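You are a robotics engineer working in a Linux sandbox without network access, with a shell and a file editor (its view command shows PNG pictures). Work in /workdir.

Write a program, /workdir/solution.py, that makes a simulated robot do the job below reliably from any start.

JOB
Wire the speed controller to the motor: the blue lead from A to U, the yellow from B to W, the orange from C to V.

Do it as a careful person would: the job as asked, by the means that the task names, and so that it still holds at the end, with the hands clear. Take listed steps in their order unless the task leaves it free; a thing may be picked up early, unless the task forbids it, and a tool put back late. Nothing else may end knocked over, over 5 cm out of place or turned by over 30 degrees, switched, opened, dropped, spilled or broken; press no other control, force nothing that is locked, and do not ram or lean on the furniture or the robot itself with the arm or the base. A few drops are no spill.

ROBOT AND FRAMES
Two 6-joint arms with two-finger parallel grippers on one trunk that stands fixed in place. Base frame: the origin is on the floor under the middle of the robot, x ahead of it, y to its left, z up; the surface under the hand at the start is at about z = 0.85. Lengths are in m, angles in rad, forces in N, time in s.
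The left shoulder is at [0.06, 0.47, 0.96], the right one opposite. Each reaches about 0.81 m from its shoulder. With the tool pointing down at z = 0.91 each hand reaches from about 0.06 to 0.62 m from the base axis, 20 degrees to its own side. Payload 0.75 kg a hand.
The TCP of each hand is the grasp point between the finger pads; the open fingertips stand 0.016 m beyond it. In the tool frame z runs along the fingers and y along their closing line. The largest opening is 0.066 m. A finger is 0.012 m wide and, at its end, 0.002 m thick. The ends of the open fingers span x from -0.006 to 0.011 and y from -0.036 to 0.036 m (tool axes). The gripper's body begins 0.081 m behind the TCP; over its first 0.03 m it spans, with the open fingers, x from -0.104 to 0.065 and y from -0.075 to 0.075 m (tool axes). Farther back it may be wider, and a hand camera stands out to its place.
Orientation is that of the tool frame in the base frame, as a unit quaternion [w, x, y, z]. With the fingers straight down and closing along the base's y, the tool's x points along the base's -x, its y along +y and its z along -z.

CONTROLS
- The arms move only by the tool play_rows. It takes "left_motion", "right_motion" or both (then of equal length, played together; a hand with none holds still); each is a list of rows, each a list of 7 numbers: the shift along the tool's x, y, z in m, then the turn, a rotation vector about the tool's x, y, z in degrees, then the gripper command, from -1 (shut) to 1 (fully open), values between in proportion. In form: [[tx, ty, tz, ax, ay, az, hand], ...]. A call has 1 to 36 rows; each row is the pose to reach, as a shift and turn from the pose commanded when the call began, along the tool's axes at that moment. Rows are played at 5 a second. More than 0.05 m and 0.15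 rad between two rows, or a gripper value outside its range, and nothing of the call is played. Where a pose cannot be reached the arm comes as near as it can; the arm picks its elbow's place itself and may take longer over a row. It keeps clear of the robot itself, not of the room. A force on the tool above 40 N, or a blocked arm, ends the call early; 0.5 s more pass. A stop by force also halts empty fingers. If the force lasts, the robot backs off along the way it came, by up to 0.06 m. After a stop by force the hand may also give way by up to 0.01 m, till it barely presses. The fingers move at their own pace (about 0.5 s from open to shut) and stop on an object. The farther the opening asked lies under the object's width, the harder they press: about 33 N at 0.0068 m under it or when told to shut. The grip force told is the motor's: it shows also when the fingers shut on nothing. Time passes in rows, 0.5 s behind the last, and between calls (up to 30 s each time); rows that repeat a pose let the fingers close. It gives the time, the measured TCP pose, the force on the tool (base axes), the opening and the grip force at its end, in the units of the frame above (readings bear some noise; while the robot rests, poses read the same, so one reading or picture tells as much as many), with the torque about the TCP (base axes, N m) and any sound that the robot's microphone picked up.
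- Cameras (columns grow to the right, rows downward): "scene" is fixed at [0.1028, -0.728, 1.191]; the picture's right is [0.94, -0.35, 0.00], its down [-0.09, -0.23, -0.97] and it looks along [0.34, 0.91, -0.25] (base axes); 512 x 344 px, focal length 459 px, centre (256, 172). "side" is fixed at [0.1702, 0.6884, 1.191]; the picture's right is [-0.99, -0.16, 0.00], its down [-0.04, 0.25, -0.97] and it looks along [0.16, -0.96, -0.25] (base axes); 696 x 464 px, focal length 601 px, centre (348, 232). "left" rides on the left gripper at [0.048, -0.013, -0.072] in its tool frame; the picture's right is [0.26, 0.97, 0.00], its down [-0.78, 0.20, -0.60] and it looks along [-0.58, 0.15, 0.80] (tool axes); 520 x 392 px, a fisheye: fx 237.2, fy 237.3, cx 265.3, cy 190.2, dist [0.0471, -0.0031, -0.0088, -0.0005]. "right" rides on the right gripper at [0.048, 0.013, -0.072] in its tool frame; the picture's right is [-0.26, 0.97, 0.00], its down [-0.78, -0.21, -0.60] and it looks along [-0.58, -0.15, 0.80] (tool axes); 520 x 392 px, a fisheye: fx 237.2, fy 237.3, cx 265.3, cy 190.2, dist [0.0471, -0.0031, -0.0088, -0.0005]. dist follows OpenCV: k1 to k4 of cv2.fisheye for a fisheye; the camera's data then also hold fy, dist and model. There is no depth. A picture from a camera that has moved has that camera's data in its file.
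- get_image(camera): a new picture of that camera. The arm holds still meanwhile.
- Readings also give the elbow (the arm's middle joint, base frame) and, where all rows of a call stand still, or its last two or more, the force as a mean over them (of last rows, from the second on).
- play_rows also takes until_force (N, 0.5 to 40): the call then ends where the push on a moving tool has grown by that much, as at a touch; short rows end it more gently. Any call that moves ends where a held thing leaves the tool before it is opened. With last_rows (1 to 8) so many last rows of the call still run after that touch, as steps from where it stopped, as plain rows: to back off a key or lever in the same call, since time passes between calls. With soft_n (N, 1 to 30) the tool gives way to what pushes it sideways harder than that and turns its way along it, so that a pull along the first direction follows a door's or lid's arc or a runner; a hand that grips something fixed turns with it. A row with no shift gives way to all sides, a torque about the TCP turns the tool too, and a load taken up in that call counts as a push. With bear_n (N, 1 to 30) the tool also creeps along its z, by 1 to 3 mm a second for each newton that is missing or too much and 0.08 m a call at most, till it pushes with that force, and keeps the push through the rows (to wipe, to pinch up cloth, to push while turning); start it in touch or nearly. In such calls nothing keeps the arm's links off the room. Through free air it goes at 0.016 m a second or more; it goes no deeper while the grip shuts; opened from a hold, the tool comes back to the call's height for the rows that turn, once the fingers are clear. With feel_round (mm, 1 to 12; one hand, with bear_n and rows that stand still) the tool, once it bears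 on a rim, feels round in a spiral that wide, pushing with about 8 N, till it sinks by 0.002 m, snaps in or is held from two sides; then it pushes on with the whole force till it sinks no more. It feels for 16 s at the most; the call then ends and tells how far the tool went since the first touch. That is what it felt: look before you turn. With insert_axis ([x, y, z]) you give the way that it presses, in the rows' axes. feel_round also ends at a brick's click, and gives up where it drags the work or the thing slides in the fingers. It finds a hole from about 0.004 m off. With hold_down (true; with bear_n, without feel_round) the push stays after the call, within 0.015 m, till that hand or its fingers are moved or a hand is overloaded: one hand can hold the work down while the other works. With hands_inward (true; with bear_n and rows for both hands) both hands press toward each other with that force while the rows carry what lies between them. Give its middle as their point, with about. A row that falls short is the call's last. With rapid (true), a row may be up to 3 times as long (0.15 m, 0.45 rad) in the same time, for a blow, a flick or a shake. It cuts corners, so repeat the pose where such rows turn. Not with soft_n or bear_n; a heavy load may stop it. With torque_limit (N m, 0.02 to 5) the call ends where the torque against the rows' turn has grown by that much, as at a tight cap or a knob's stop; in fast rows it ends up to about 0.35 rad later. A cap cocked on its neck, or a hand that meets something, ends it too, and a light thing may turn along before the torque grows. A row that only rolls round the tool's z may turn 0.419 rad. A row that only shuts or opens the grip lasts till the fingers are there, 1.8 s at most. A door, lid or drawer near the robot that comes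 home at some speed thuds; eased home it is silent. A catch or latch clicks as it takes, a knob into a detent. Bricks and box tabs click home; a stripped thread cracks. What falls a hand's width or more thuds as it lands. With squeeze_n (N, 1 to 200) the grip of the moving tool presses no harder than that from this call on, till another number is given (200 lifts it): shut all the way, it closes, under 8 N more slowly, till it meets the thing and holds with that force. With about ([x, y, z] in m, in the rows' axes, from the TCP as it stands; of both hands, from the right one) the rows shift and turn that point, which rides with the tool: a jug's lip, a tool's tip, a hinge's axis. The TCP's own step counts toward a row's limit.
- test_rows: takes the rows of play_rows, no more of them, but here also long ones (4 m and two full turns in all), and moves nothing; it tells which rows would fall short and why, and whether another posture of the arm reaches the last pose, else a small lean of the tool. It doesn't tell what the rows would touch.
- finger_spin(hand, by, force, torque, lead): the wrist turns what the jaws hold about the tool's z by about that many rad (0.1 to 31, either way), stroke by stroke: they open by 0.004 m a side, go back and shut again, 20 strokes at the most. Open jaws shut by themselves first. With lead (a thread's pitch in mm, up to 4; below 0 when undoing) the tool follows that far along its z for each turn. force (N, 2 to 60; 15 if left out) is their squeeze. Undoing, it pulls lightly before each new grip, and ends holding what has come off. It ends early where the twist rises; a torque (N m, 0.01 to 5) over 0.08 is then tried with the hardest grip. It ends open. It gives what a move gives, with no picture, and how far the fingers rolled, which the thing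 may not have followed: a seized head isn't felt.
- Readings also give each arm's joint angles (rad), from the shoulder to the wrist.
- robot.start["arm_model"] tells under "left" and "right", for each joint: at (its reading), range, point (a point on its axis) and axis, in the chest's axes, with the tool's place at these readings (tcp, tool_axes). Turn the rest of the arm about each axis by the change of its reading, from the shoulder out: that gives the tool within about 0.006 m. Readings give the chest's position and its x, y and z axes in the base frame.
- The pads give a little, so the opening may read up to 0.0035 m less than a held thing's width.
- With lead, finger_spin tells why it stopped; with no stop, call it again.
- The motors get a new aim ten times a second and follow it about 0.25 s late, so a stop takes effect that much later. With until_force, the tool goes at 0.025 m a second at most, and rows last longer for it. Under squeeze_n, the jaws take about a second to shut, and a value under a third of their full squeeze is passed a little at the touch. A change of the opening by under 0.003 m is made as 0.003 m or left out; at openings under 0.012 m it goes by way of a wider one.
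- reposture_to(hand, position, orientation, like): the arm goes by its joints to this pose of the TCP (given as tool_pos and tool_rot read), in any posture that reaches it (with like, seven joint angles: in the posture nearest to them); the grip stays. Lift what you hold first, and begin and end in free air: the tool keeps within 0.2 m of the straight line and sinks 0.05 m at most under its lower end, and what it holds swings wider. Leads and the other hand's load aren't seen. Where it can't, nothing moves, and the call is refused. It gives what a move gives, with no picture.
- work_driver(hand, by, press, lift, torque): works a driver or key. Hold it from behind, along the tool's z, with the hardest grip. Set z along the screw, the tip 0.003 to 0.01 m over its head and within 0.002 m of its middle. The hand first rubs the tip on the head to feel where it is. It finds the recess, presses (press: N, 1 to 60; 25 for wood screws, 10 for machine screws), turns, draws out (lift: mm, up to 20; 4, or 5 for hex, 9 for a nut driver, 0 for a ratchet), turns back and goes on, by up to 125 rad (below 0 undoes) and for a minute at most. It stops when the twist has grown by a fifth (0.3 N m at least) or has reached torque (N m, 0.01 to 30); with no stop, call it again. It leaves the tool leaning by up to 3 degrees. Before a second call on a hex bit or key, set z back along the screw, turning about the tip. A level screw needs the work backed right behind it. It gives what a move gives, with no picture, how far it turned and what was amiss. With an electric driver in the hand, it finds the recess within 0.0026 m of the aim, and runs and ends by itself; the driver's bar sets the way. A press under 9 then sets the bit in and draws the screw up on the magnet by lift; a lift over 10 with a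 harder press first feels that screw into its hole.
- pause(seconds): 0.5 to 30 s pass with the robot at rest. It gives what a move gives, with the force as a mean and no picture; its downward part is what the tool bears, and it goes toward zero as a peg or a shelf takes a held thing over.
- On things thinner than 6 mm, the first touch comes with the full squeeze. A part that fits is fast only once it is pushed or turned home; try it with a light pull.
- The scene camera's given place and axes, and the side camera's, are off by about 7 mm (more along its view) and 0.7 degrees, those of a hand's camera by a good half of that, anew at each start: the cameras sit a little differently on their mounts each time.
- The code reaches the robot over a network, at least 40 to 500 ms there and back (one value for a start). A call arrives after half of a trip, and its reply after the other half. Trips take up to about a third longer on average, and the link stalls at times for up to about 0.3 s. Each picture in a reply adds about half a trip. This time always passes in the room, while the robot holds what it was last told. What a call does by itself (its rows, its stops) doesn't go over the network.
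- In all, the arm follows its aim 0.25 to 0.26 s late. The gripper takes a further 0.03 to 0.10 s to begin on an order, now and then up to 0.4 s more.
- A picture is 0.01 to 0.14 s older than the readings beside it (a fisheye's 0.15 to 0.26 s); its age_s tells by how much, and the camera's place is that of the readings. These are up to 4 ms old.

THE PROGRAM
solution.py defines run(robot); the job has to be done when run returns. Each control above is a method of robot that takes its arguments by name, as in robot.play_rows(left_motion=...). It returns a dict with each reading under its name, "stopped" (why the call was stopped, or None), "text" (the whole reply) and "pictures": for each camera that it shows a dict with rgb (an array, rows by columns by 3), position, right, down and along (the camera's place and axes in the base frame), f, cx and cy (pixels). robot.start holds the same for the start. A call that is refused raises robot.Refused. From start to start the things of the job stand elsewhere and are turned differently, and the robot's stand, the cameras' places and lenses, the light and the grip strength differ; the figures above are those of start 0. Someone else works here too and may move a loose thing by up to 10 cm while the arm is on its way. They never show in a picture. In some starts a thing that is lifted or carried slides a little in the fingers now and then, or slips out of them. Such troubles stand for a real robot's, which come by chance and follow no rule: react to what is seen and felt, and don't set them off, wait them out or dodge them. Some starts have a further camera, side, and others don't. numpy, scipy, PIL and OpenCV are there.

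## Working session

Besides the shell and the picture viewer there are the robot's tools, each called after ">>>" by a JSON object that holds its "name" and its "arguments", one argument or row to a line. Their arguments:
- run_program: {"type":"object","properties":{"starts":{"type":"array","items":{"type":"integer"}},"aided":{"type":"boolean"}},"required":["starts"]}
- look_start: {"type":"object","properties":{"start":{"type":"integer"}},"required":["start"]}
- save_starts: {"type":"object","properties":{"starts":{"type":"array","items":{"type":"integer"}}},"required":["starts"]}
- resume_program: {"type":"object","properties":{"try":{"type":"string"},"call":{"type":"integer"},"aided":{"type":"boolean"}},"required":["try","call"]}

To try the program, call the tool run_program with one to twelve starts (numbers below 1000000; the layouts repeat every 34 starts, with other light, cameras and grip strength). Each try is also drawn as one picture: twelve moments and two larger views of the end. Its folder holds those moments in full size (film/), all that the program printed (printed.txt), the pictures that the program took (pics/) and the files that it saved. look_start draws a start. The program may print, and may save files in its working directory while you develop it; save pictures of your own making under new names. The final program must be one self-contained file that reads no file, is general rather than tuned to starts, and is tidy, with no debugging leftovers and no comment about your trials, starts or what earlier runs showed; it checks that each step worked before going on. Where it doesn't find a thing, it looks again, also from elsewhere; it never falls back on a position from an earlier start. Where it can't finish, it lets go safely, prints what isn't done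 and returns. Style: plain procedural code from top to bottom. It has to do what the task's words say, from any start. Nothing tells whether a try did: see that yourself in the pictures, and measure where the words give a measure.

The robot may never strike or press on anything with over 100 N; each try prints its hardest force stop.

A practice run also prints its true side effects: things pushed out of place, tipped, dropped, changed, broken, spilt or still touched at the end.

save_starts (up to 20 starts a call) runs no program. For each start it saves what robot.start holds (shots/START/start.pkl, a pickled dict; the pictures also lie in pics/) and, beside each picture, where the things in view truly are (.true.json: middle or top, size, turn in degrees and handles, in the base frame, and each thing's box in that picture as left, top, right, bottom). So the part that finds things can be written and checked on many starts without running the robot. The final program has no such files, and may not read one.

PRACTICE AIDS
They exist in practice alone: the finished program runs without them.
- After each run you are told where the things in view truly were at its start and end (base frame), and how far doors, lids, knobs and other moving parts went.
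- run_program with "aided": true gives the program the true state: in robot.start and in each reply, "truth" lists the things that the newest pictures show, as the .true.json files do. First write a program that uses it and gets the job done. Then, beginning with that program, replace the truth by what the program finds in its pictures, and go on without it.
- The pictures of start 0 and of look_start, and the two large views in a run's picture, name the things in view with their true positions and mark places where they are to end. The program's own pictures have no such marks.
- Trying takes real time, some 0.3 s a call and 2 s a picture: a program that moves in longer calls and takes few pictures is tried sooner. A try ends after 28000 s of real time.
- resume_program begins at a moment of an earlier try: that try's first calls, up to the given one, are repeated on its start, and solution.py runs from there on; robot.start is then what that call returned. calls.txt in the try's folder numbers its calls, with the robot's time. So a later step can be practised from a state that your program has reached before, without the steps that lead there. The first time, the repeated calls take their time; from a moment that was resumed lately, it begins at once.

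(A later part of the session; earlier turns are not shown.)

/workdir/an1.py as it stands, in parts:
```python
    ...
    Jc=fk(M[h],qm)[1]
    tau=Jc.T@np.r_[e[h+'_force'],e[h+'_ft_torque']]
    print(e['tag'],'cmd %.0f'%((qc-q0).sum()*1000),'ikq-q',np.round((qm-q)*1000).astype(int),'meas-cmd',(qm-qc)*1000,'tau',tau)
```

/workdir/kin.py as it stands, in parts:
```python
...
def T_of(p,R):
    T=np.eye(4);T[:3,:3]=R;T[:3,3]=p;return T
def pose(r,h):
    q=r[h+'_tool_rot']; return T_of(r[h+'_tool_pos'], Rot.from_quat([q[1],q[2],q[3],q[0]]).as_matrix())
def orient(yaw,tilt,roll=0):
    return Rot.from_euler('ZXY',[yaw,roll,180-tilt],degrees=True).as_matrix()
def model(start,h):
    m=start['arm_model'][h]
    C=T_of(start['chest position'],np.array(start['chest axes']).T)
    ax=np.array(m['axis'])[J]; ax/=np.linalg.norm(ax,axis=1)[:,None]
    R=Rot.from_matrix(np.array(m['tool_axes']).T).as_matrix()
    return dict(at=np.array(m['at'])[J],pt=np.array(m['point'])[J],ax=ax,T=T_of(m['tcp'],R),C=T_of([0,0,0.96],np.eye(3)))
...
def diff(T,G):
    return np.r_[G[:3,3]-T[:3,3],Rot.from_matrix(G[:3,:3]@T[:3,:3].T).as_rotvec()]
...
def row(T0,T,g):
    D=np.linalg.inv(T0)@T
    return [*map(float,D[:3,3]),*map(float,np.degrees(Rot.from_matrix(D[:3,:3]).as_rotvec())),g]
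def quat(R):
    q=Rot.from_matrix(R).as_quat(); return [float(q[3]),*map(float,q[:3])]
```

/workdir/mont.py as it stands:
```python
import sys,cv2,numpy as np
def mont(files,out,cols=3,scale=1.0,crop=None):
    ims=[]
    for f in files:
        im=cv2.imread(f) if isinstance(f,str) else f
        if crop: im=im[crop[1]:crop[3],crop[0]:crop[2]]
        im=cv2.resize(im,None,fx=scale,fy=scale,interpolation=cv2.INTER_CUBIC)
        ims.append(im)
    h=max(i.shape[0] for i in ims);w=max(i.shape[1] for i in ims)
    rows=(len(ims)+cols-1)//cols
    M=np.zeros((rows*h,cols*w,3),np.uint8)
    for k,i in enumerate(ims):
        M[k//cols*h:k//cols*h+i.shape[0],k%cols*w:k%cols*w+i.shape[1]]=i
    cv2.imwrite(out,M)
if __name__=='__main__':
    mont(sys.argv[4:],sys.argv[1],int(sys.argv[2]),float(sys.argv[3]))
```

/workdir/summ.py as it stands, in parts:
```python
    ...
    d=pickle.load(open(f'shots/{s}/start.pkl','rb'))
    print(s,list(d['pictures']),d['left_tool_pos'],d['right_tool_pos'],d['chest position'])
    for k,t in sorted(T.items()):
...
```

View /workdir/v/a.png

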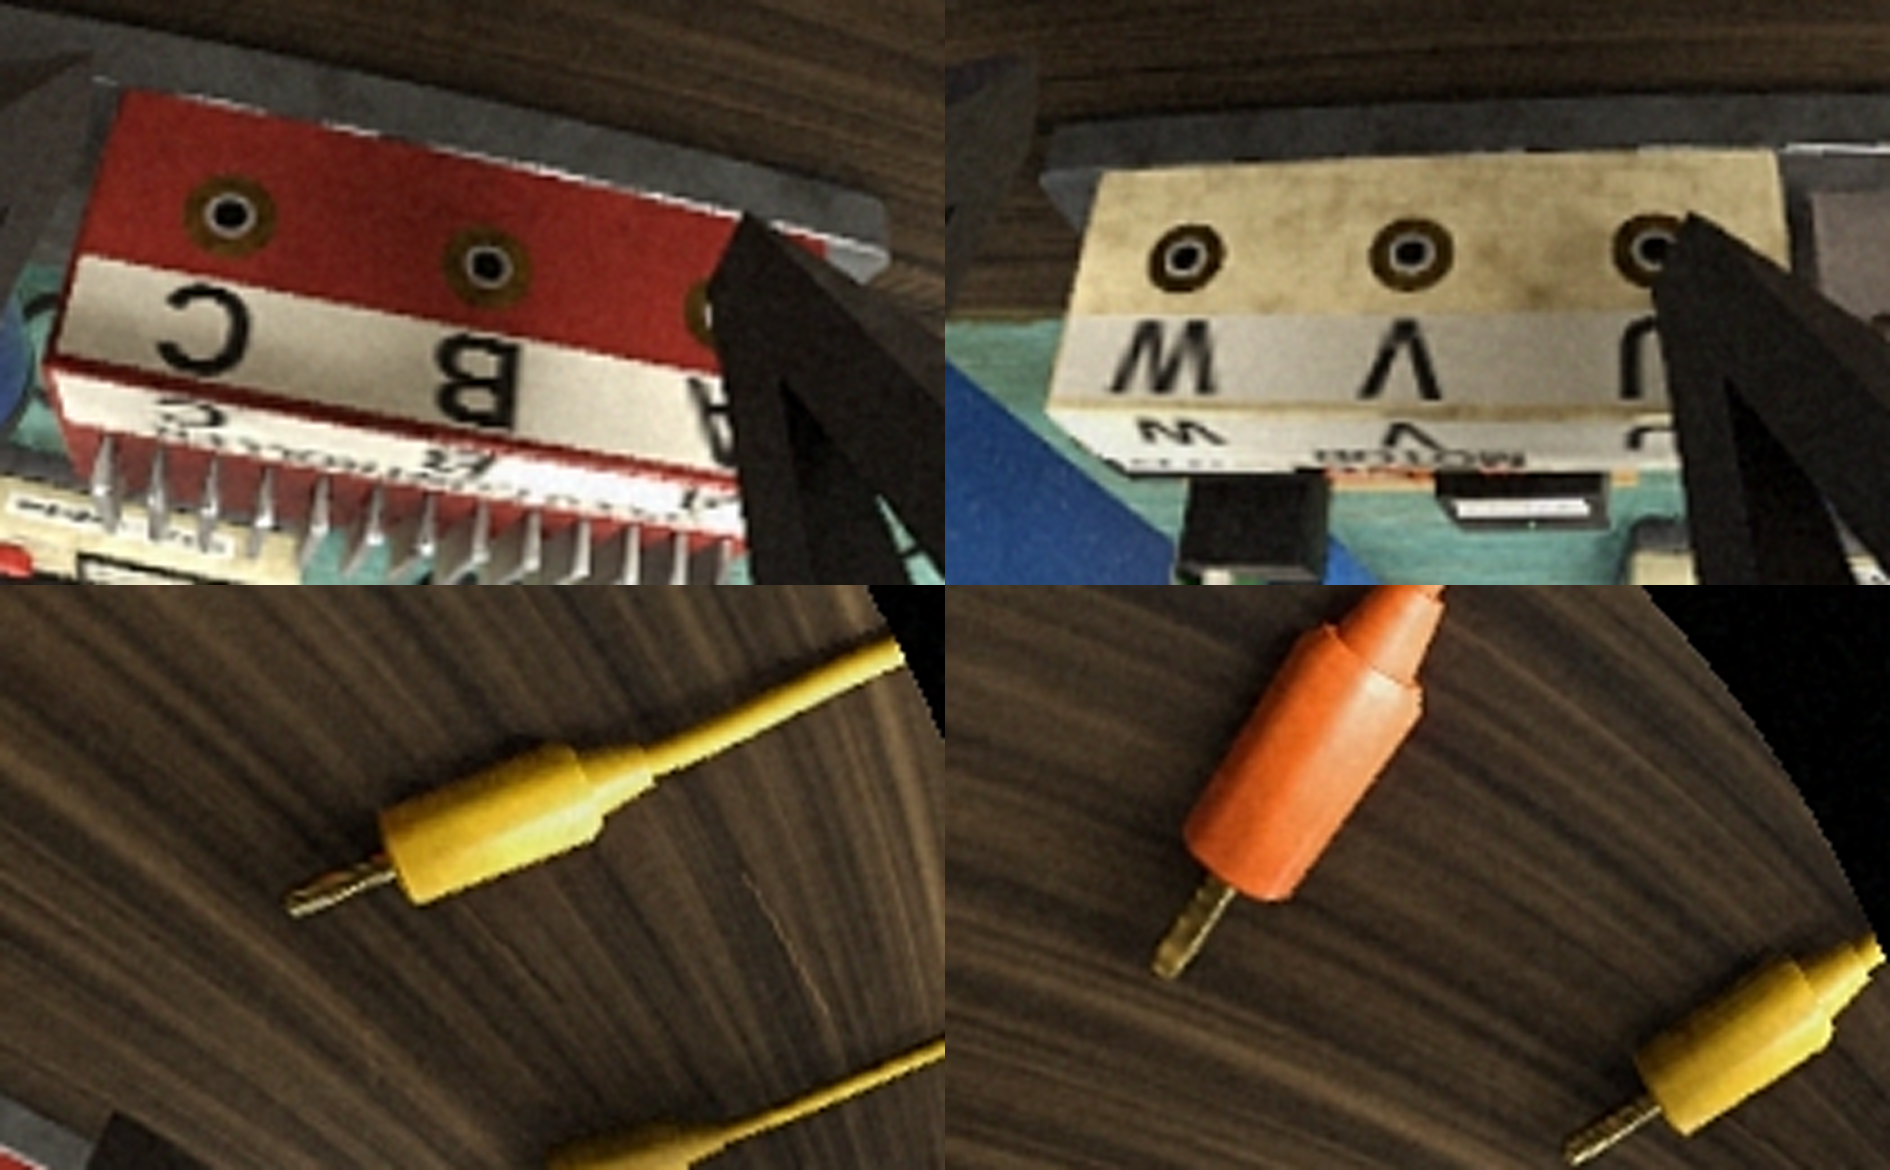

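```bash
cd /workdir; cat > vis.py <<'E'
import numpy as np, cv2, json
from kin import *
def cam_pose(p):
    R=np.array([p['right'],p['down'],p['along']]).T
    return T_of(p['position'],Rot.from_matrix(R).as_matrix())
def project(p,P):
    P=np.asarray(P,float); x,y,z=P[...,0],P[...,1],P[...,2]
    if 'dist' not in p: return np.stack([p['cx']+p['f']*x/z,p['cy']+p['f']*y/z],-1)
    r=np.hypot(x,y)+1e-12; t=np.arctan2(r,z); k=p['dist']; t2=t*t
    d=t*(1+t2*(k[0]+t2*(k[1]+t2*(k[2]+t2*k[3]))))/r
    return np.stack([p['cx']+p['f']*x*d,p['cy']+p['fy']*y*d],-1)
def rays(p,uv):
    uv=np.asarray(uv,float)
    x=(uv[...,0]-p['cx'])/p['f']; y=(uv[...,1]-p['cy'])/p.get('fy',p['f'])
    if 'dist' not in p:
        v=np.stack([x,y,np.ones_like(x)],-1); return v/np.linalg.norm(v,axis=-1,keepdims=True)
    d=np.hypot(x,y)+1e-12; t=d.copy(); k=p['dist']
    for i in range(8):
        t2=t*t; t=d/(1+t2*(k[0]+t2*(k[1]+t2*(k[2]+t2*k[3]))))
    return np.stack([np.sin(t)*x/d,np.sin(t)*y/d,np.cos(t)],-1)
def apply(T,P): return np.asarray(P,float)@T[:3,:3].T+T[:3,3]
def inv(T): return np.linalg.inv(T)
def load(path):
    p=json.load(open(path+'.json')); p['rgb']=cv2.imread(path+'.png')[...,::-1].copy(); return p
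def cmask(rgb,c):
    h=cv2.cvtColor(cv2.GaussianBlur(rgb,(0,0),0.7),cv2.COLOR_RGB2HSV); H,S,V=h[...,0].astype(int),h[...,1],h[...,2]
    lo,hi={'blue':(100,118),'yellow':(19,32),'orange':(5,15)}[c]
    return ((H>=lo)&(H<=hi)&(S>150)&(V>110)).astype(np.uint8)
def ortho(p,C,origin,u,v,res,shape):
    j,i=np.meshgrid(np.arange(shape[1]),np.arange(shape[0]))
    P=np.array(origin)+j[...,None]*res*np.array(u)+i[...,None]*res*np.array(v)
    uv=project(p,apply(inv(C),P)).astype(np.float32)
    return cv2.remap(p['rgb'],uv[...,0],uv[...,1],cv2.INTER_LINEAR)
E
cat > solution.py <<'E'
import numpy as np, pickle, sys, cv2
sys.path.insert(0,'/workdir')
from kin import *
from vis import *
np.set_printoptions(linewidth=200,precision=4,suppress=True)
def run(robot):
    LOG=[]; S={}; CM={}; G={'left':1,'right':1}
    def rec(r,h,tag):
        S['r']=r
        LOG.append(dict(h=h,C=CM[h].copy(),tag=tag,**{k:v for k,v in r.items() if k not in('pictures','truth')}))
        d=diff(CM[h],pose(r,h))
        print(tag,h,r['time'],r[h+'_tool_pos'],'meas-cmd',np.round(d[:3]*1000,1),np.round(np.degrees(d[3:]),1),r[h+'_force'],r[h+'_ft_torque'],r[h+'_grip_width'],r['stopped'])
    def rep(h,T):
        r=robot.reposture_to(hand=h,position=list(map(float,T[:3,3])),orientation=quat(T[:3,:3])); CM[h]=T.copy(); rec(r,h,'rep')
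    def go(h,T,tag='go',step=0.02,**kw):
        d=diff(CM[h],T); n=max(1,int(np.ceil(max(np.linalg.norm(d[:3])/step,np.linalg.norm(d[3:])/0.1))))
        rows=[row(CM[h],T_of(CM[h][:3,3]+d[:3]*k/n,Rot.from_rotvec(d[3:]*k/n).as_matrix()@CM[h][:3,:3]),G[h]) for k in range(1,n+1)]
        r=robot.play_rows(**{h+'_motion':rows},**kw); CM[h]=T.copy(); rec(r,h,tag); return r
    def sh(h,d,**kw):
        T=CM[h].copy(); T[:3,3]+=d; return go(h,T,**kw)
    def pic(c):
        return robot.get_image(camera=c)['pictures'][c]
    rep('right',T_of([0.25,-0.3,1.08],orient(0,0)))
    h='left'; P=np.array([0.366,0.003,0.856]); R=orient(0,25)
    G[h]=0.0
    rep(h,T_of(P+[0,0,0.09],R))
    for z in [0.05,0.035]:
        go(h,T_of(P+[0,0,z],R))
        p=pic(h); C=cam_pose(p)
        o=ortho(p,C,P+[-0.05,-0.05,0],[1,0,0],[0,1,0],0.0005,(200,200))
        m=cv2.morphologyEx(cmask(o,'orange'),cv2.MORPH_OPEN,np.ones((17,17),np.uint8))
        i,j=np.nonzero(m); P=P+[-0.05+j.mean()*0.0005,-0.05+i.mean()*0.0005,0]; print('plug',P)
    T=T_of(P+[0,0,0.035],R); go(h,T)
    off=pose(S['r'],h)[:3,3]-T[:3,3]
    sh(h,[-off[0]-0.004,-off[1],0]); pic(h)
    for k in range(12):
        r=sh(h,[0,0,-0.004],tag='down')
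    pic(h); pic('side')
    sh(h,[0,0,0.012])
    G[h]=-1; sh(h,[0,0,0]); pic(h); pic('side')
    sh(h,[0,0,0.05]); pic(h); pic('side')
    go(h,T_of([0.40,0.085,0.89],R)); pic(h); pic('side')
    go(h,T_of([0.415,0.085,0.885],R)); pic(h); pic('side'); pic('scene')
    pickle.dump((LOG,{k:v for k,v in robot.start.items() if k!='pictures'}),open('log.pkl','wb'))
    print('.'*1500)
E
```

```text
(no output)
```

>>> {"name": "run_program", "arguments": {
  "starts": [0],
  "aided": true
}}

```text
start 0: the program ran to its end; ended at 24 s after 37 calls; force stops 1, the hardest at 44 N; side effects: mt orange c is still touched; picture: runs/005_start0/film.png
truly, at the start (base frame, m): yellow lead middle [0.298, 0.137, 0.853]; yellow plug middle [0.385, 0.169, 0.856], turned -101.0 degrees; yellow plug middle [0.366, 0.075, 0.856], turned -101.0 degrees; orange lead middle [0.288, -0.045, 0.853]; orange plug middle [0.366, 0.003, 0.856], turned -90.0 degrees; orange plug middle [0.366, -0.093, 0.856], turned -90.0 degrees; blue lead middle [0.289, -0.179, 0.853]; blue plug middle [0.367, -0.13, 0.856], turned -89.0 degrees; blue plug middle [0.369, -0.226, 0.856], turned -89.0 degrees; motor test stand middle [0.487, -0.015, 0.883], turned -90.0 degrees; receiver switch middle [0.563, -0.096, 0.873], slid to 0.0 (shut 0.0, open 0.01); servo test board middle [0.595, -0.14, 0.872], turned -84.0 degrees; servo arm middle [0.627, -0.182, 0.899], turned to -0.0 degrees (shut -50.0, open 50.0)
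truly, at the end (base frame, m): yellow lead middle [0.298, 0.137, 0.853]; yellow plug middle [0.385, 0.169, 0.856], turned -101.0 degrees; yellow plug middle [0.366, 0.075, 0.856], turned -101.0 degrees; orange lead middle [0.334, 0.022, 0.869]; orange plug middle [0.423, 0.082, 0.897], turned -91.0 degrees; orange plug middle [0.367, -0.094, 0.856], turned -141.0 degrees; blue lead middle [0.289, -0.179, 0.853]; blue plug middle [0.367, -0.13, 0.856], turned -89.0 degrees; blue plug middle [0.369, -0.226, 0.856], turned -89.0 degrees; motor test stand middle [0.487, -0.015, 0.883], turned -90.0 degrees; receiver switch middle [0.563, -0.096, 0.873], slid to 0.0 (shut 0.0, open 0.01); servo test board middle [0.595, -0.14, 0.872], turned -84.0 degrees; tester button middle [0.717, -0.037, 0.89], slid to -0.0 (shut 0.0, open 0.003); spares tray middle [0.59, 0.365, 0.857], turned -87.0 degrees; servo arm middle [0.627, -0.182, 0.899], turned to -0.0 degrees (shut -50.0, open 50.0); battery tester middle [0.75, 0.0, 0.872], turned -94.0 degrees
truly, parts that move: receiver switch slides from 0 (shut) to 10 (open) mm: 0 at the start, 0 to 0 on the way, 0 at the end; servo arm turns from -50 (shut) to 50 (open) degrees: -0 at the start, -0 to -0 on the way, -0 at the end; tester button slides from 0 (shut) to 3 (open) mm: -0 at the start, -0 to -0 on the way, -0 at the end
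 -0.5] [-11.8, 18.1, 29.7] [0.0, 0.28, -0.19] 0.0298 None
down left 16.9 [0.3582, 0.0056, 0.8677] meas-cmd [ 0.8  1.1 24.7] [-0.  -1.1 -0.5] [0.5, -1.5, -0.7] [-0.02, -0.03, -0.04] 0.0295 stopped in row 1 (left hand): the force on the tool passed its limit at 44 N (the readings are from after the stop); the commanded pose is now the measured one
go left 18.0 [0.3577, 0.0077, 0.8702] meas-cmd [ 0.3  3.2 15.2] [ 0.8 -0.7 -0.4] [0.0, 1.5, -1.8] [-0.07, -0.07, -0.02] 0.0335 None
go left 19.0 [0.358, 0.0077, 0.8707] meas-cmd [ 0.6  3.2 15.7] [ 0.7 -0.8 -0.2] [0.3, -1.5, 0.0] [-0.09, 0.03, -0.02] 0.0109 None
go left 20.5 [0.3567, 0.009, 0.9137] meas-cmd [-0.7  4.5  8.7] [ 1.2 -0.8 -0.2] [0.5, -0.7, -2.8] [-0.04, -0.05, 0.02] 0.0109 None
go left 22.5 [0.4023, 0.0862, 0.9079] meas-cmd [ 2.3  1.2 17.9] [ 0.4 -0.7 -0.4] [3.0, -5.4, -0.3] [0.13, -0.01, 0.01] 0.0109 None
go left 23.6 [0.414, 0.0875, 0.9114] meas-cmd [-1.   2.5 26.4] [-0.  -1.  -0.4] [-1.6, 4.1, -0.4] [0.1, 0.0, 0.04] 0.0109 None
.........................................................................................................................................................................................................................................................................................................................................................................................................................................................................................................................................................................................................................................................................................................................................................................................................................................................................................................................................................................................................................................................................................................................................................................................................................................................................................................................................................................................................................................................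...................................................................................................
```

```bash
cd /workdir; head -n -1 runs/005_start0/printed.txt | cut -c1-170; ls runs/005_start0/pics/*png | xargs -n1 basename | tr '\n' ' '; python3 - <<'E'
import cv2,glob
from mont import mont
P='runs/005_start0/pics/'
L=sorted(glob.glob(P+'*left.png'))[3:]; S=sorted(glob.glob(P+'*side.png'))[1:]
mont([cv2.imread(f)[40:260,140:400] for f in L]+[cv2.imread(f)[200:420,130:390] for f in S],'v/a.png',4,1.9)
E
```

```text
rep right 1.7 [0.2512, -0.2987, 1.0761] meas-cmd [ 1.2  1.3 -3.9] [-0.6  0.6  0.1] [2.2, 3.3, 2.8] [-0.08, 0.08, 0.01] 0.066 None
rep left 3.1 [0.3652, 0.0046, 0.9422] meas-cmd [-0.8  1.6 -3.8] [0.7 0.8 0.1] [0.0, -0.9, 1.7] [0.06, 0.08, 0.01] 0.066 None
go left 4.1 [0.3656, 0.0042, 0.9016] meas-cmd [-0.4  1.2 -4.4] [0.3 0.4 0.2] [-0.8, -0.7, 1.5] [0.01, 0.05, 0.05] 0.0329 None
plug [0.3617 0.0065 0.856 ]
go left 5.1 [0.3629, 0.0094, 0.8845] meas-cmd [ 1.2  2.9 -6.5] [0.5 0.4 0.5] [0.8, -0.7, 1.7] [0.01, 0.08, 0.0] 0.0329 None
plug [0.3621 0.0071 0.856 ]
go left 6.0 [0.3627, 0.0096, 0.8837] meas-cmd [ 0.6  2.5 -7.3] [0.5 0.4 0.3] [1.6, -1.4, 0.8] [0.08, 0.09, 0.04] 0.0329 None
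go left 6.8 [0.358, 0.0072, 0.8834] meas-cmd [ 0.6  2.7 -7.6] [0.4 0.4 0.1] [0.7, 0.5, 0.4] [-0.12, -0.03, -0.02] 0.0329 None
down left 7.8 [0.3582, 0.0071, 0.8829] meas-cmd [ 0.8  2.6 -4.1] [0.3 0.3 0.2] [1.6, -0.3, 1.5] [0.03, 0.06, 0.04] 0.0329 None
down left 8.6 [0.3583, 0.0068, 0.8793] meas-cmd [ 0.9  2.3 -3.7] [0.3 0.3 0.2] [0.2, -0.6, 1.7] [0.07, 0.08, 0.06] 0.0329 None
down left 9.4 [0.3579, 0.0074, 0.8744] meas-cmd [ 0.5  2.9 -4.6] [0.1 0.3 0.4] [-0.2, -0.7, 0.5] [0.06, 0.05, 0.05] 0.0329 None
down left 10.2 [0.3576, 0.0079, 0.8709] meas-cmd [ 0.2  3.4 -4.1] [0.3 0.3 0.4] [1.0, -0.8, 1.7] [0.06, 0.09, 0.06] 0.0329 None
down left 11.0 [0.3576, 0.0076, 0.868] meas-cmd [ 0.2  3.1 -3. ] [0.4 0.3 0.3] [-0.7, 0.9, 3.2] [0.04, 0.08, 0.05] 0.0329 None
down left 11.8 [0.3578, 0.0071, 0.868] meas-cmd [0.4 2.6 1. ] [0.3 0.  0.2] [-0.5, 3.1, 7.4] [0.03, 0.08, 0.0] 0.0325 None
down left 12.6 [0.3577, 0.0066, 0.8677] meas-cmd [0.3 2.1 4.7] [ 0.2 -0.2  0. ] [-4.8, 6.1, 14.2] [0.0, 0.21, -0.06] 0.0316 None
down left 13.4 [0.3578, 0.0063, 0.8676] meas-cmd [0.4 1.8 8.6] [ 0.3 -0.3 -0.2] [-6.3, 10.1, 17.9] [0.03, 0.23, -0.12] 0.031 None
down left 14.2 [0.3579, 0.0061, 0.8675] meas-cmd [ 0.5  1.6 12.5] [ 0.  -0.7 -0.2] [-9.2, 11.1, 21.8] [-0.03, 0.24, -0.15] 0.0307 None
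down left 15.0 [0.3581, 0.0058, 0.8674] meas-cmd [ 0.7  1.3 16.4] [ 0.1 -0.9 -0.3] [-10.3, 14.6, 26.8] [-0.02, 0.29, -0.13] 0.0301 None
down left 15.8 [0.3581, 0.0056, 0.8673] meas-cmd [ 0.7  1.1 20.3] [-0.  -1.  -0.5] [-11.8, 18.1, 29.7] [0.0, 0.28, -0.19] 0.0298 None
down left 16.9 [0.3582, 0.0056, 0.8677] meas-cmd [ 0.8  1.1 24.7] [-0.  -1.1 -0.5] [0.5, -1.5, -0.7] [-0.02, -0.03, -0.04] 0.0295 stopped in row 1 (left hand): the force 
go left 18.0 [0.3577, 0.0077, 0.8702] meas-cmd [ 0.3  3.2 15.2] [ 0.8 -0.7 -0.4] [0.0, 1.5, -1.8] [-0.07, -0.07, -0.02] 0.0335 None
go left 19.0 [0.358, 0.0077, 0.8707] meas-cmd [ 0.6  3.2 15.7] [ 0.7 -0.8 -0.2] [0.3, -1.5, 0.0] [-0.09, 0.03, -0.02] 0.0109 None
go left 20.5 [0.3567, 0.009, 0.9137] meas-cmd [-0.7  4.5  8.7] [ 1.2 -0.8 -0.2] [0.5, -0.7, -2.8] [-0.04, -0.05, 0.02] 0.0109 None
go left 22.5 [0.4023, 0.0862, 0.9079] meas-cmd [ 2.3  1.2 17.9] [ 0.4 -0.7 -0.4] [3.0, -5.4, -0.3] [0.13, -0.01, 0.01] 0.0109 None
go left 23.6 [0.414, 0.0875, 0.9114] meas-cmd [-1.   2.5 26.4] [-0.  -1.  -0.4] [-1.6, 4.1, -0.4] [0.1, 0.0, 0.04] 0.0109 None
000_left.png 000_right.png 000_scene.png 000_side.png 004_left.png 007_left.png 010_left.png 025_left.png 026_side.png 029_left.png 030_side.png 032_left.png 033_side.png 036_left.png 037_side.png 039_left.png 040_side.png 041_scene.png 
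```

View /workdir/v/a.png

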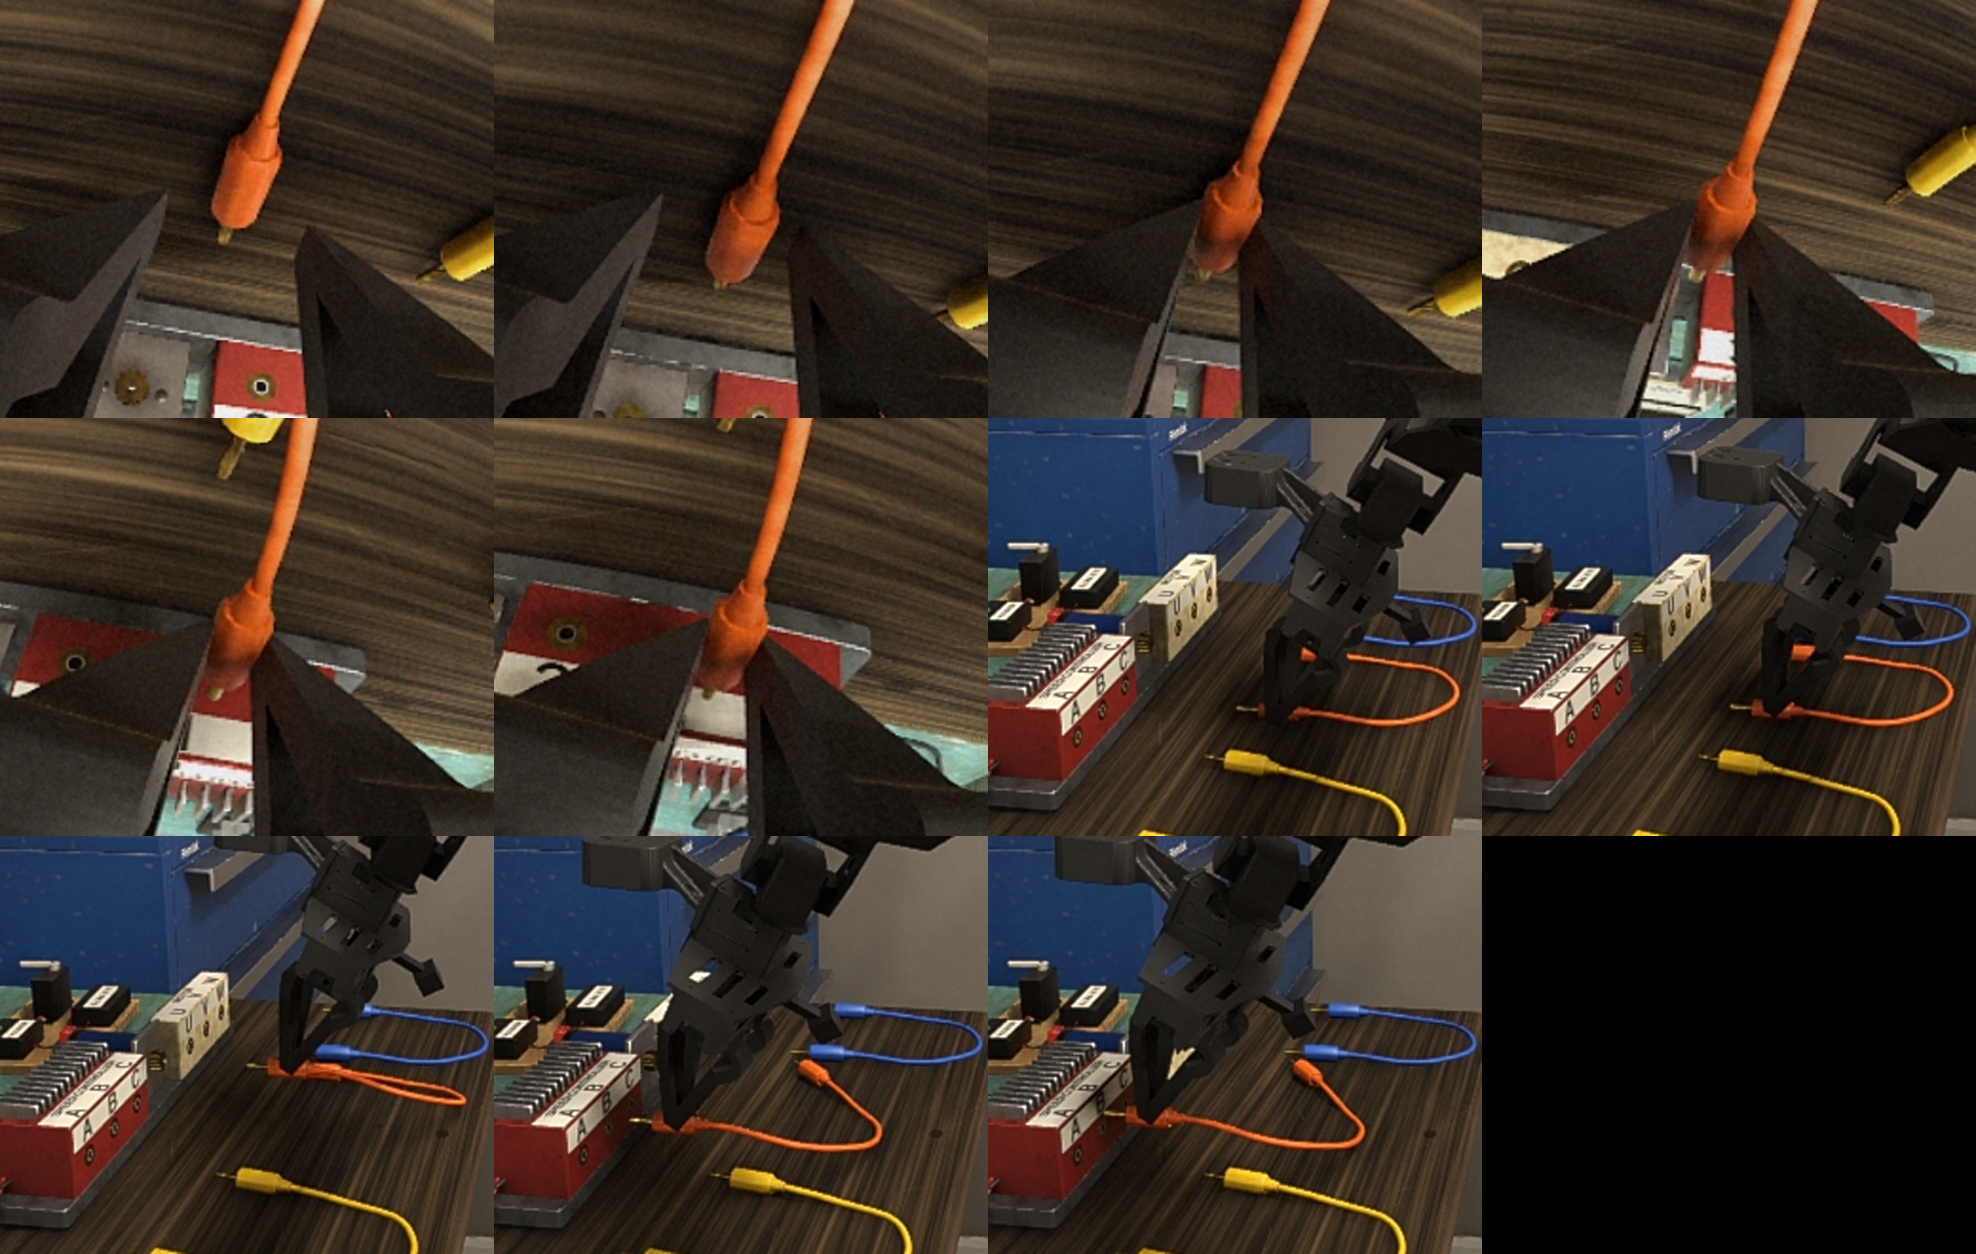

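```bash
cd /workdir; cat > dev.py <<'E'
import numpy as np, pickle, sys, cv2
from kin import *
from vis import *
np.set_printoptions(linewidth=200,precision=4,suppress=True)
LOG=[]; S={}; CM={}; G={'left':1,'right':1}; PICS=[]
def init(robot):
    S['robot']=robot; S['r']=robot.start; S['M']={h:model(robot.start,h) for h in G}
    for h in G: CM[h]=pose(robot.start,h)
def rec(r,h,tag):
    S['r']=r
    if r['stopped'] and 'now the measured' in r['stopped']: CM[h]=pose(r,h)
    LOG.append(dict(h=h,C=CM[h].copy(),tag=tag,**{k:v for k,v in r.items() if k not in('pictures',)}))
    d=diff(CM[h],pose(r,h))
    print(tag,h,r['time'],r[h+'_tool_pos'],'m-c',np.round(d[:3]*1000,1),np.round(np.degrees(d[3:]),1),r[h+'_force'],r[h+'_grip_width'],r['stopped'])
def rep(h,T):
    r=S['robot'].reposture_to(hand=h,position=list(map(float,T[:3,3])),orientation=quat(T[:3,:3])); CM[h]=T.copy(); rec(r,h,'rep')
def go(h,T,tag='go',step=0.03,hold=0,**kw):
    d=diff(CM[h],T); n=max(1,int(np.ceil(max(np.linalg.norm(d[:3])/step,np.linalg.norm(d[3:])/0.1))))
    rows=[row(CM[h],T_of(CM[h][:3,3]+d[:3]*k/n,Rot.from_rotvec(d[3:]*k/n).as_matrix()@CM[h][:3,:3]),G[h]) for k in range(1,n+1)]
    rows+=rows[-1:]*hold
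    r=S['robot'].play_rows(**{h+'_motion':rows},**kw); CM[h]=T.copy(); rec(r,h,tag); return r
def sh(h,d,**kw):
    T=CM[h].copy(); T[:3,3]+=d; return go(h,T,**kw)
def pic(c,tag=''):
    r=S['robot'].get_image(camera=c); p=r['pictures'][c]
    PICS.append(dict(cam=c,tag=tag,p=p,r={k:v for k,v in S['r'].items() if k!='pictures'},truth=r.get('truth'),CM={k:v.copy() for k,v in CM.items()}))
    return p
def save():
    pickle.dump((LOG,{k:v for k,v in S['robot'].start.items() if k!='pictures'},PICS),open('log.pkl','wb'))
    print('\n'*1500)
E
cat > solution.py <<'E'
import sys
sys.path.insert(0,'/workdir')
from dev import *
def run(robot):
    init(robot)
    c=np.array([t for t in robot.start['truth'] if t['name']=='motor test stand'][0]['centre']); f=c[0]-0.033
    for h,s in [('left',1),('right',-1)]:
        rep(h,T_of([0.36,s*0.30,1.12],orient(0,60)))
        for g in [1,-0.1,-0.65]:
            G[h]=g; sh(h,[0,0,0],hold=3); pic(h,'wall')
        G[h]=1
    for h,s in [('left',1),('right',-1)]:
        for dx,dy,z,yaw,t,ro in [(0.10,0,1.02,0,0,20),(0.10,0.08,0.97,0,10,0),(0.08,0.0,0.94,0,10,20),(0.04,0.08,0.91,0,10,0),(0.04,0.08,0.91,0,15,25),(0.05,0.12,0.91,-25,15,0),(0.04,0.0,0.91,0,15,30),(0.06,-0.06,0.92,-20,25,25),(0.12,0.0,0.92,0,25,10),(0.15,0.1,0.93,-70,15,0),(0.12,0.1,0.93,50,10,10),(0.12,0.1,1.0,0,0,0)]:
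            go(h,T_of([f-dx,c[1]+s*dy,z],orient(s*yaw,t,-s*ro)),hold=1); pic(h,'stand')
        go(h,T_of([0.3,s*0.30,1.12],orient(0,0)))
    pic('scene');pic('side')
    save()
E
```

```text
(no output)
```

>>> {"name": "run_program", "arguments": {
  "starts": [0,7,12],
  "aided": true
}}

```text
start 0: the program ran to its end; ended at 81 s after 66 calls; force stops 0; side effects: none; picture: runs/006_start0/film.png
truly, at the start (base frame, m): yellow lead middle [0.298, 0.137, 0.853]; yellow plug middle [0.385, 0.169, 0.856], turned -101.0 degrees; yellow plug middle [0.366, 0.075, 0.856], turned -101.0 degrees; orange lead middle [0.288, -0.045, 0.853]; orange plug middle [0.366, 0.003, 0.856], turned -90.0 degrees; orange plug middle [0.366, -0.093, 0.856], turned -90.0 degrees; blue lead middle [0.289, -0.179, 0.853]; blue plug middle [0.367, -0.13, 0.856], turned -89.0 degrees; blue plug middle [0.369, -0.226, 0.856], turned -89.0 degrees; motor test stand middle [0.487, -0.015, 0.883], turned -90.0 degrees; receiver switch middle [0.563, -0.096, 0.873], slid to 0.0 (shut 0.0, open 0.01); servo test board middle [0.595, -0.14, 0.872], turned -84.0 degrees; servo arm middle [0.627, -0.182, 0.899], turned to -0.0 degrees (shut -50.0, open 50.0)
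truly, at the end (base frame, m): yellow lead middle [0.298, 0.137, 0.853]; yellow plug middle [0.385, 0.169, 0.856], turned -101.0 degrees; yellow plug middle [0.366, 0.075, 0.856], turned -101.0 degrees; orange lead middle [0.288, -0.045, 0.853]; orange plug middle [0.366, 0.003, 0.856], turned -90.0 degrees; orange plug middle [0.366, -0.093, 0.856], turned -90.0 degrees; blue lead middle [0.289, -0.179, 0.853]; blue plug middle [0.367, -0.13, 0.856], turned -89.0 degrees; blue plug middle [0.369, -0.226, 0.856], turned -89.0 degrees; cover screw middle [0.549, 0.338, 0.854], turned 3.0 degrees; cover screw middle [0.561, 0.338, 0.854], turned 3.0 degrees; cover screw middle [0.573, 0.339, 0.854], turned 3.0 degrees; spares tray middle [0.59, 0.365, 0.857], turned -87.0 degrees; new battery lead middle [0.598, 0.382, 0.854]; servo arm middle [0.627, -0.182, 0.899], turned to -0.0 degrees (shut -50.0, open 50.0); receiver switch middle [0.563, -0.096, 0.873], slid to 0.0 (shut 0.0, open 0.01)
truly, parts that move: receiver switch slides from 0 (shut) to 10 (open) mm: 0 at the start, 0 to 0 on the way, 0 at the end; servo arm turns from -50 (shut) to 50 (open) degrees: -0 at the start, -0 to -0 on the way, -0 at the end; tester button slides from 0 (shut) to 3 (open) mm: -0 at the start, -0 to -0 on the way, -0 at the end
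0.3] 0.0657 None
go right 57.7 [0.412, -0.0959, 0.8938] m-c [ -2.   -0.9 -16.2] [-1.8  1.5  0. ] [4.1, 4.6, -1.8] 0.0657 None
go right 60.0 [0.4001, -0.1393, 0.8931] m-c [ -3.9  -4.3 -16.9] [-1.7  1.7 -0.4] [-0.8, -0.6, -2.3] 0.0657 None
go right 62.4 [0.4088, -0.0201, 0.9004] m-c [-5.2 -5.1 -9.6] [-1.1  0.8 -0.1] [-3.3, -4.1, 0.6] 0.0657 None
go right 64.2 [0.3924, 0.0405, 0.9097] m-c [ -1.6  -4.5 -10.3] [-1.   0.9 -0.1] [-2.9, -4.7, 0.0] 0.0657 None
go right 66.1 [0.3355, -0.0153, 0.902] m-c [  1.5  -0.3 -18. ] [-1.4  0.7 -0.1] [2.3, 4.5, -1.5] 0.0657 None
go right 69.7 [0.3039, -0.1143, 0.9189] m-c [ -0.1   0.7 -11.1] [-1.   0.9 -0.1] [2.8, 3.6, -0.1] 0.0657 None
go right 74.8 [0.3316, -0.1179, 0.9236] m-c [-2.4 -2.9 -6.4] [-0.8  0.4  0.1] [-1.6, -3.2, -0.3] 0.0657 None
go right 77.8 [0.3327, -0.1174, 0.9935] m-c [-1.3 -2.4 -6.5] [-0.6  0.5 -0.1] [-4.1, -4.2, -1.5] 0.0657 None
go right 80.2 [0.3029, -0.2971, 1.1118] m-c [ 2.9  2.9 -8.2] [-0.5  0.5 -0. ] [3.1, 1.9, 1.2] 0.0657 None

start 7: the program ran to its end; ended at 89 s after 66 calls; force stops 0; side effects: none; picture: runs/006_start7/film.png
truly, at the start (base frame, m): yellow lead middle [0.254, 0.234, 0.853]; yellow plug middle [0.346, 0.226, 0.856], turned -127.0 degrees; yellow plug middle [0.289, 0.149, 0.856], turned -127.0 degrees; orange lead middle [0.241, 0.013, 0.853]; orange plug middle [0.319, 0.061, 0.856], turned -90.0 degrees; orange plug middle [0.319, -0.035, 0.856], turned -90.0 degrees; blue lead middle [0.266, -0.116, 0.853]; blue plug middle [0.347, -0.071, 0.856], turned -92.0 degrees; blue plug middle [0.343, -0.167, 0.856], turned -92.0 degrees; motor test stand middle [0.437, 0.035, 0.883], turned -90.0 degrees; cover screw middle [0.499, 0.388, 0.854], turned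 3.0 degrees; receiver switch middle [0.513, -0.046, 0.873], slid to 0.0 (shut 0.0, open 0.01); cover screw middle [0.511, 0.388, 0.854], turned 3.0 degrees; servo test board middle [0.545, -0.09, 0.872], turned -84.0 degrees; spares tray middle [0.54, 0.415, 0.857], turned -87.0 degrees; servo arm middle [0.577, -0.132, 0.899], turned to -0.0 degrees (shut -50.0, open 50.0)
truly, at the end (base frame, m): yellow lead middle [0.254, 0.234, 0.853]; yellow plug middle [0.346, 0.226, 0.856], turned -127.0 degrees; yellow plug middle [0.289, 0.149, 0.856], turned -127.0 degrees; orange lead middle [0.241, 0.013, 0.853]; orange plug middle [0.319, 0.061, 0.856], turned -90.0 degrees; orange plug middle [0.319, -0.035, 0.856], turned -90.0 degrees; blue lead middle [0.266, -0.116, 0.853]; blue plug middle [0.347, -0.071, 0.856], turned -92.0 degrees; blue plug middle [0.343, -0.167, 0.856], turned -92.0 degrees; cover screw middle [0.499, 0.388, 0.854], turned 3.0 degrees; cover screw middle [0.511, 0.388, 0.854], turned 3.0 degrees; motor test stand middle [0.437, 0.035, 0.883], turned -90.0 degrees; spares tray middle [0.54, 0.415, 0.857], turned -87.0 degrees; servo arm middle [0.577, -0.132, 0.899], turned to -0.0 degrees (shut -50.0, open 50.0); new charge port middle [0.587, 0.387, 0.86], turned -87.0 degrees; new battery plug middle [0.576, 0.448, 0.856], turned -90.0 degrees
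truly, parts that move: receiver switch slides from 0 (shut) to 10 (open) mm: 0 at the start, 0 to 0 on the way, 0 at the end; servo arm turns from -50 (shut) to 50 (open) degrees: -0 at the start, -0 to -0 on the way, -0 at the end; tester button slides from 0 (shut) to 3 (open) mm: -0 at the start, -0 to -0 on the way, -0 at the end
 -4.6, -1.0] 0.066 None
go right 63.6 [0.3618, -0.0466, 0.8917] m-c [ -2.2  -1.6 -18.3] [-1.8  1.   0. ] [3.4, 3.8, -2.0] 0.066 None
go right 66.3 [0.3515, -0.0897, 0.8958] m-c [ -2.5  -4.7 -14.2] [-1.2  1.  -0.3] [-1.5, -1.2, -1.9] 0.066 None
go right 68.9 [0.3626, 0.0292, 0.9005] m-c [-1.4 -5.8 -9.5] [-1.5  0.7  0.2] [-2.7, -4.3, 0.9] 0.066 None
go right 71.0 [0.3406, 0.0921, 0.9089] m-c [ -3.4  -2.9 -11.1] [-1.2  0.7 -0.4] [-2.9, -5.8, -1.4] 0.066 None
go right 73.2 [0.2827, 0.0343, 0.8996] m-c [ -1.3  -0.7 -20.4] [-1.8  0.6  0.2] [1.7, 7.0, -1.6] 0.066 None
go right 77.0 [0.2532, -0.0667, 0.9165] m-c [ -0.8  -1.7 -13.5] [-1.2  0.6 -0.1] [1.8, 4.2, -1.4] 0.066 None
go right 82.4 [0.2813, -0.0683, 0.9231] m-c [-2.7 -3.3 -6.9] [-0.8  0.4  0.7] [-1.7, -3.6, -0.3] 0.066 None
go right 85.7 [0.2821, -0.0655, 0.9938] m-c [-1.9 -0.5 -6.2] [-1.   0.2 -0.2] [-3.3, -5.0, -2.7] 0.066 None
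go right 88.5 [0.3027, -0.2971, 1.1139] m-c [ 2.7  2.9 -6.1] [-0.6  0.9 -0. ] [1.9, 2.5, -0.2] 0.066 None

start 12: the program ran to its end; ended at 83 s after 66 calls; force stops 0; side effects: none; picture: runs/006_start12/film.png
truly, at the start (base frame, m): yellow lead middle [0.294, 0.245, 0.852]; yellow plug middle [0.379, 0.28, 0.856], turned -99.0 degrees; yellow plug middle [0.364, 0.185, 0.856], turned -99.0 degrees; orange lead middle [0.358, 0.051, 0.853]; orange plug middle [0.421, 0.119, 0.856], turned -74.0 degrees; orange plug middle [0.447, 0.027, 0.856], turned -74.0 degrees; blue lead middle [0.341, -0.068, 0.853]; blue plug middle [0.413, -0.011, 0.856], turned -83.0 degrees; blue plug middle [0.425, -0.106, 0.856], turned -83.0 degrees; motor test stand middle [0.537, 0.085, 0.883], turned -90.0 degrees; receiver switch middle [0.613, 0.004, 0.873], slid to 0.0 (shut 0.0, open 0.01); servo test board middle [0.645, -0.04, 0.872], turned -84.0 degrees
truly, at the end (base frame, m): yellow lead middle [0.294, 0.245, 0.852]; yellow plug middle [0.379, 0.28, 0.856], turned -99.0 degrees; yellow plug middle [0.364, 0.185, 0.856], turned -99.0 degrees; orange lead middle [0.358, 0.051, 0.853]; orange plug middle [0.421, 0.119, 0.856], turned -74.0 degrees; orange plug middle [0.447, 0.027, 0.856], turned -74.0 degrees; blue lead middle [0.341, -0.068, 0.853]; blue plug middle [0.413, -0.011, 0.856], turned -83.0 degrees; blue plug middle [0.425, -0.106, 0.856], turned -83.0 degrees; motor test stand middle [0.537, 0.085, 0.883], turned -90.0 degrees; cover screw middle [0.599, 0.438, 0.854], turned 3.0 degrees; cover screw middle [0.611, 0.438, 0.854], turned 3.0 degrees; cover screw middle [0.623, 0.439, 0.854], turned 3.0 degrees
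truly, parts that move: receiver switch slides from 0 (shut) to 10 (open) mm: 0 at the start, 0 to 0 on the way, 0 at the end; servo arm turns from -50 (shut) to 50 (open) degrees: -0 at the start, -0 to -0 on the way, -0 at the end; tester button slides from 0 (shut) to 3 (open) mm: -0 at the start, -0 to -0 on the way, -0 at the end
8 None
go right 59.0 [0.4674, -0.0487, 0.9096] m-c [  3.4 -53.7  -0.4] [-4.  -5.5 -1.3] [5.5, 5.2, -1.1] 0.0658 None
go right 61.4 [0.4557, -0.0893, 0.9194] m-c [  1.7 -54.3   9.4] [-3.1 -5.8 -1.7] [-3.4, -3.7, -2.3] 0.0658 None
go right 63.8 [0.4692, 0.0279, 0.9179] m-c [  5.2 -57.1   7.9] [-3.7 -6.1 -1.1] [-4.5, -6.0, 0.5] 0.0658 None
go right 65.7 [0.4488, 0.0922, 0.923] m-c [  4.8 -52.8   3. ] [-3.2 -5.8 -1.5] [-5.7, -7.7, -1.4] 0.0658 None
go right 67.8 [0.3897, 0.0334, 0.906] m-c [  5.7 -51.6 -14. ] [-4.1 -6.3 -1.2] [3.2, 5.8, -2.5] 0.0658 None
go right 71.5 [0.3562, -0.0647, 0.9232] m-c [  2.2 -49.7  -6.8] [-3.7 -6.1 -1.4] [4.3, 5.7, -1.0] 0.0658 None
go right 76.7 [0.3845, -0.0664, 0.9353] m-c [  0.5 -51.4   5.3] [-3.  -6.3 -0.9] [-3.5, -6.0, 0.2] 0.0658 None
go right 79.7 [0.3765, -0.0629, 1.0045] m-c [ -7.5 -47.9   4.5] [-2.9 -6.7 -1.1] [-4.6, -6.3, -2.5] 0.0658 None
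go right 82.7 [0.2755, -0.3371, 1.1269] m-c [-24.5 -37.1   6.9] [-2.4 -6.8 -1.3] [1.6, 1.8, 1.7] 0.0658 None
```

```bash
cd /workdir; sed -i "s/print('\\\\n'\*1500)/print('.'*1500)/" dev.py; grep -n "1500" dev.py; grep -v "^$" runs/006_start12/printed.txt | sed -n '22,26p' | cut -c1-300; python3 - <<'E'
import pickle,cv2,numpy as np
from mont import mont
L,st,P=pickle.load(open('runs/006_start12/log.pkl','rb'))
for e in L:
    ex=[l for l in e['text'].split('\n') if not l.startswith(('time','left_','right_','chest'))and 'joints allow' not in l]
    if ex: print(e['time'],ex, e[e['h']+'_joint angles'])
ims=[]
for s in [0,7,12]:
    L,st,P=pickle.load(open(f'runs/006_start{s}/log.pkl','rb'))
    ims+=[P[k]['p']['rgb'][...,::-1] for k in [0,2,4]]
mont(ims,'v/a.png',3,1.1)
E
```

```text
30:    print('.'*1500)
go right 51.5 [0.3981, 0.0408, 1.021] m-c [ -5.9 -44.2   1. ] [-2.9 -6.7 -0.9] [1.9, 2.0, 0.4] 0.0658 None
go right 53.4 [0.4024, -0.0433, 0.963] m-c [ -1.6 -48.3  -7. ] [-4.2 -5.3 -1.2] [4.5, 6.3, 0.7] 0.0658 None
go right 55.2 [0.4249, 0.0325, 0.9438] m-c [  0.9 -52.5   3.8] [-3.7 -6.2 -1.4] [-4.5, -6.3, -1.1] 0.0658 None
go right 57.0 [0.4673, -0.0483, 0.923] m-c [  3.3 -53.3  13. ] [-2.5 -6.1 -1.5] [-4.1, -6.7, -0.1] 0.0658 None
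go right 59.0 [0.4674, -0.0487, 0.9096] m-c [  3.4 -53.7  -0.4] [-4.  -5.5 -1.3] [5.5, 5.2, -1.1] 0.0658 None
51.5 ['right hand out of reach, approached as far as the arm can: row 13 (row 13: the arm is stretched; short by 0.019 m and 0.052 rad)'] [0.962, 0.911, 0.0, 0.271, 0.073, 1.648, 0.976]
```

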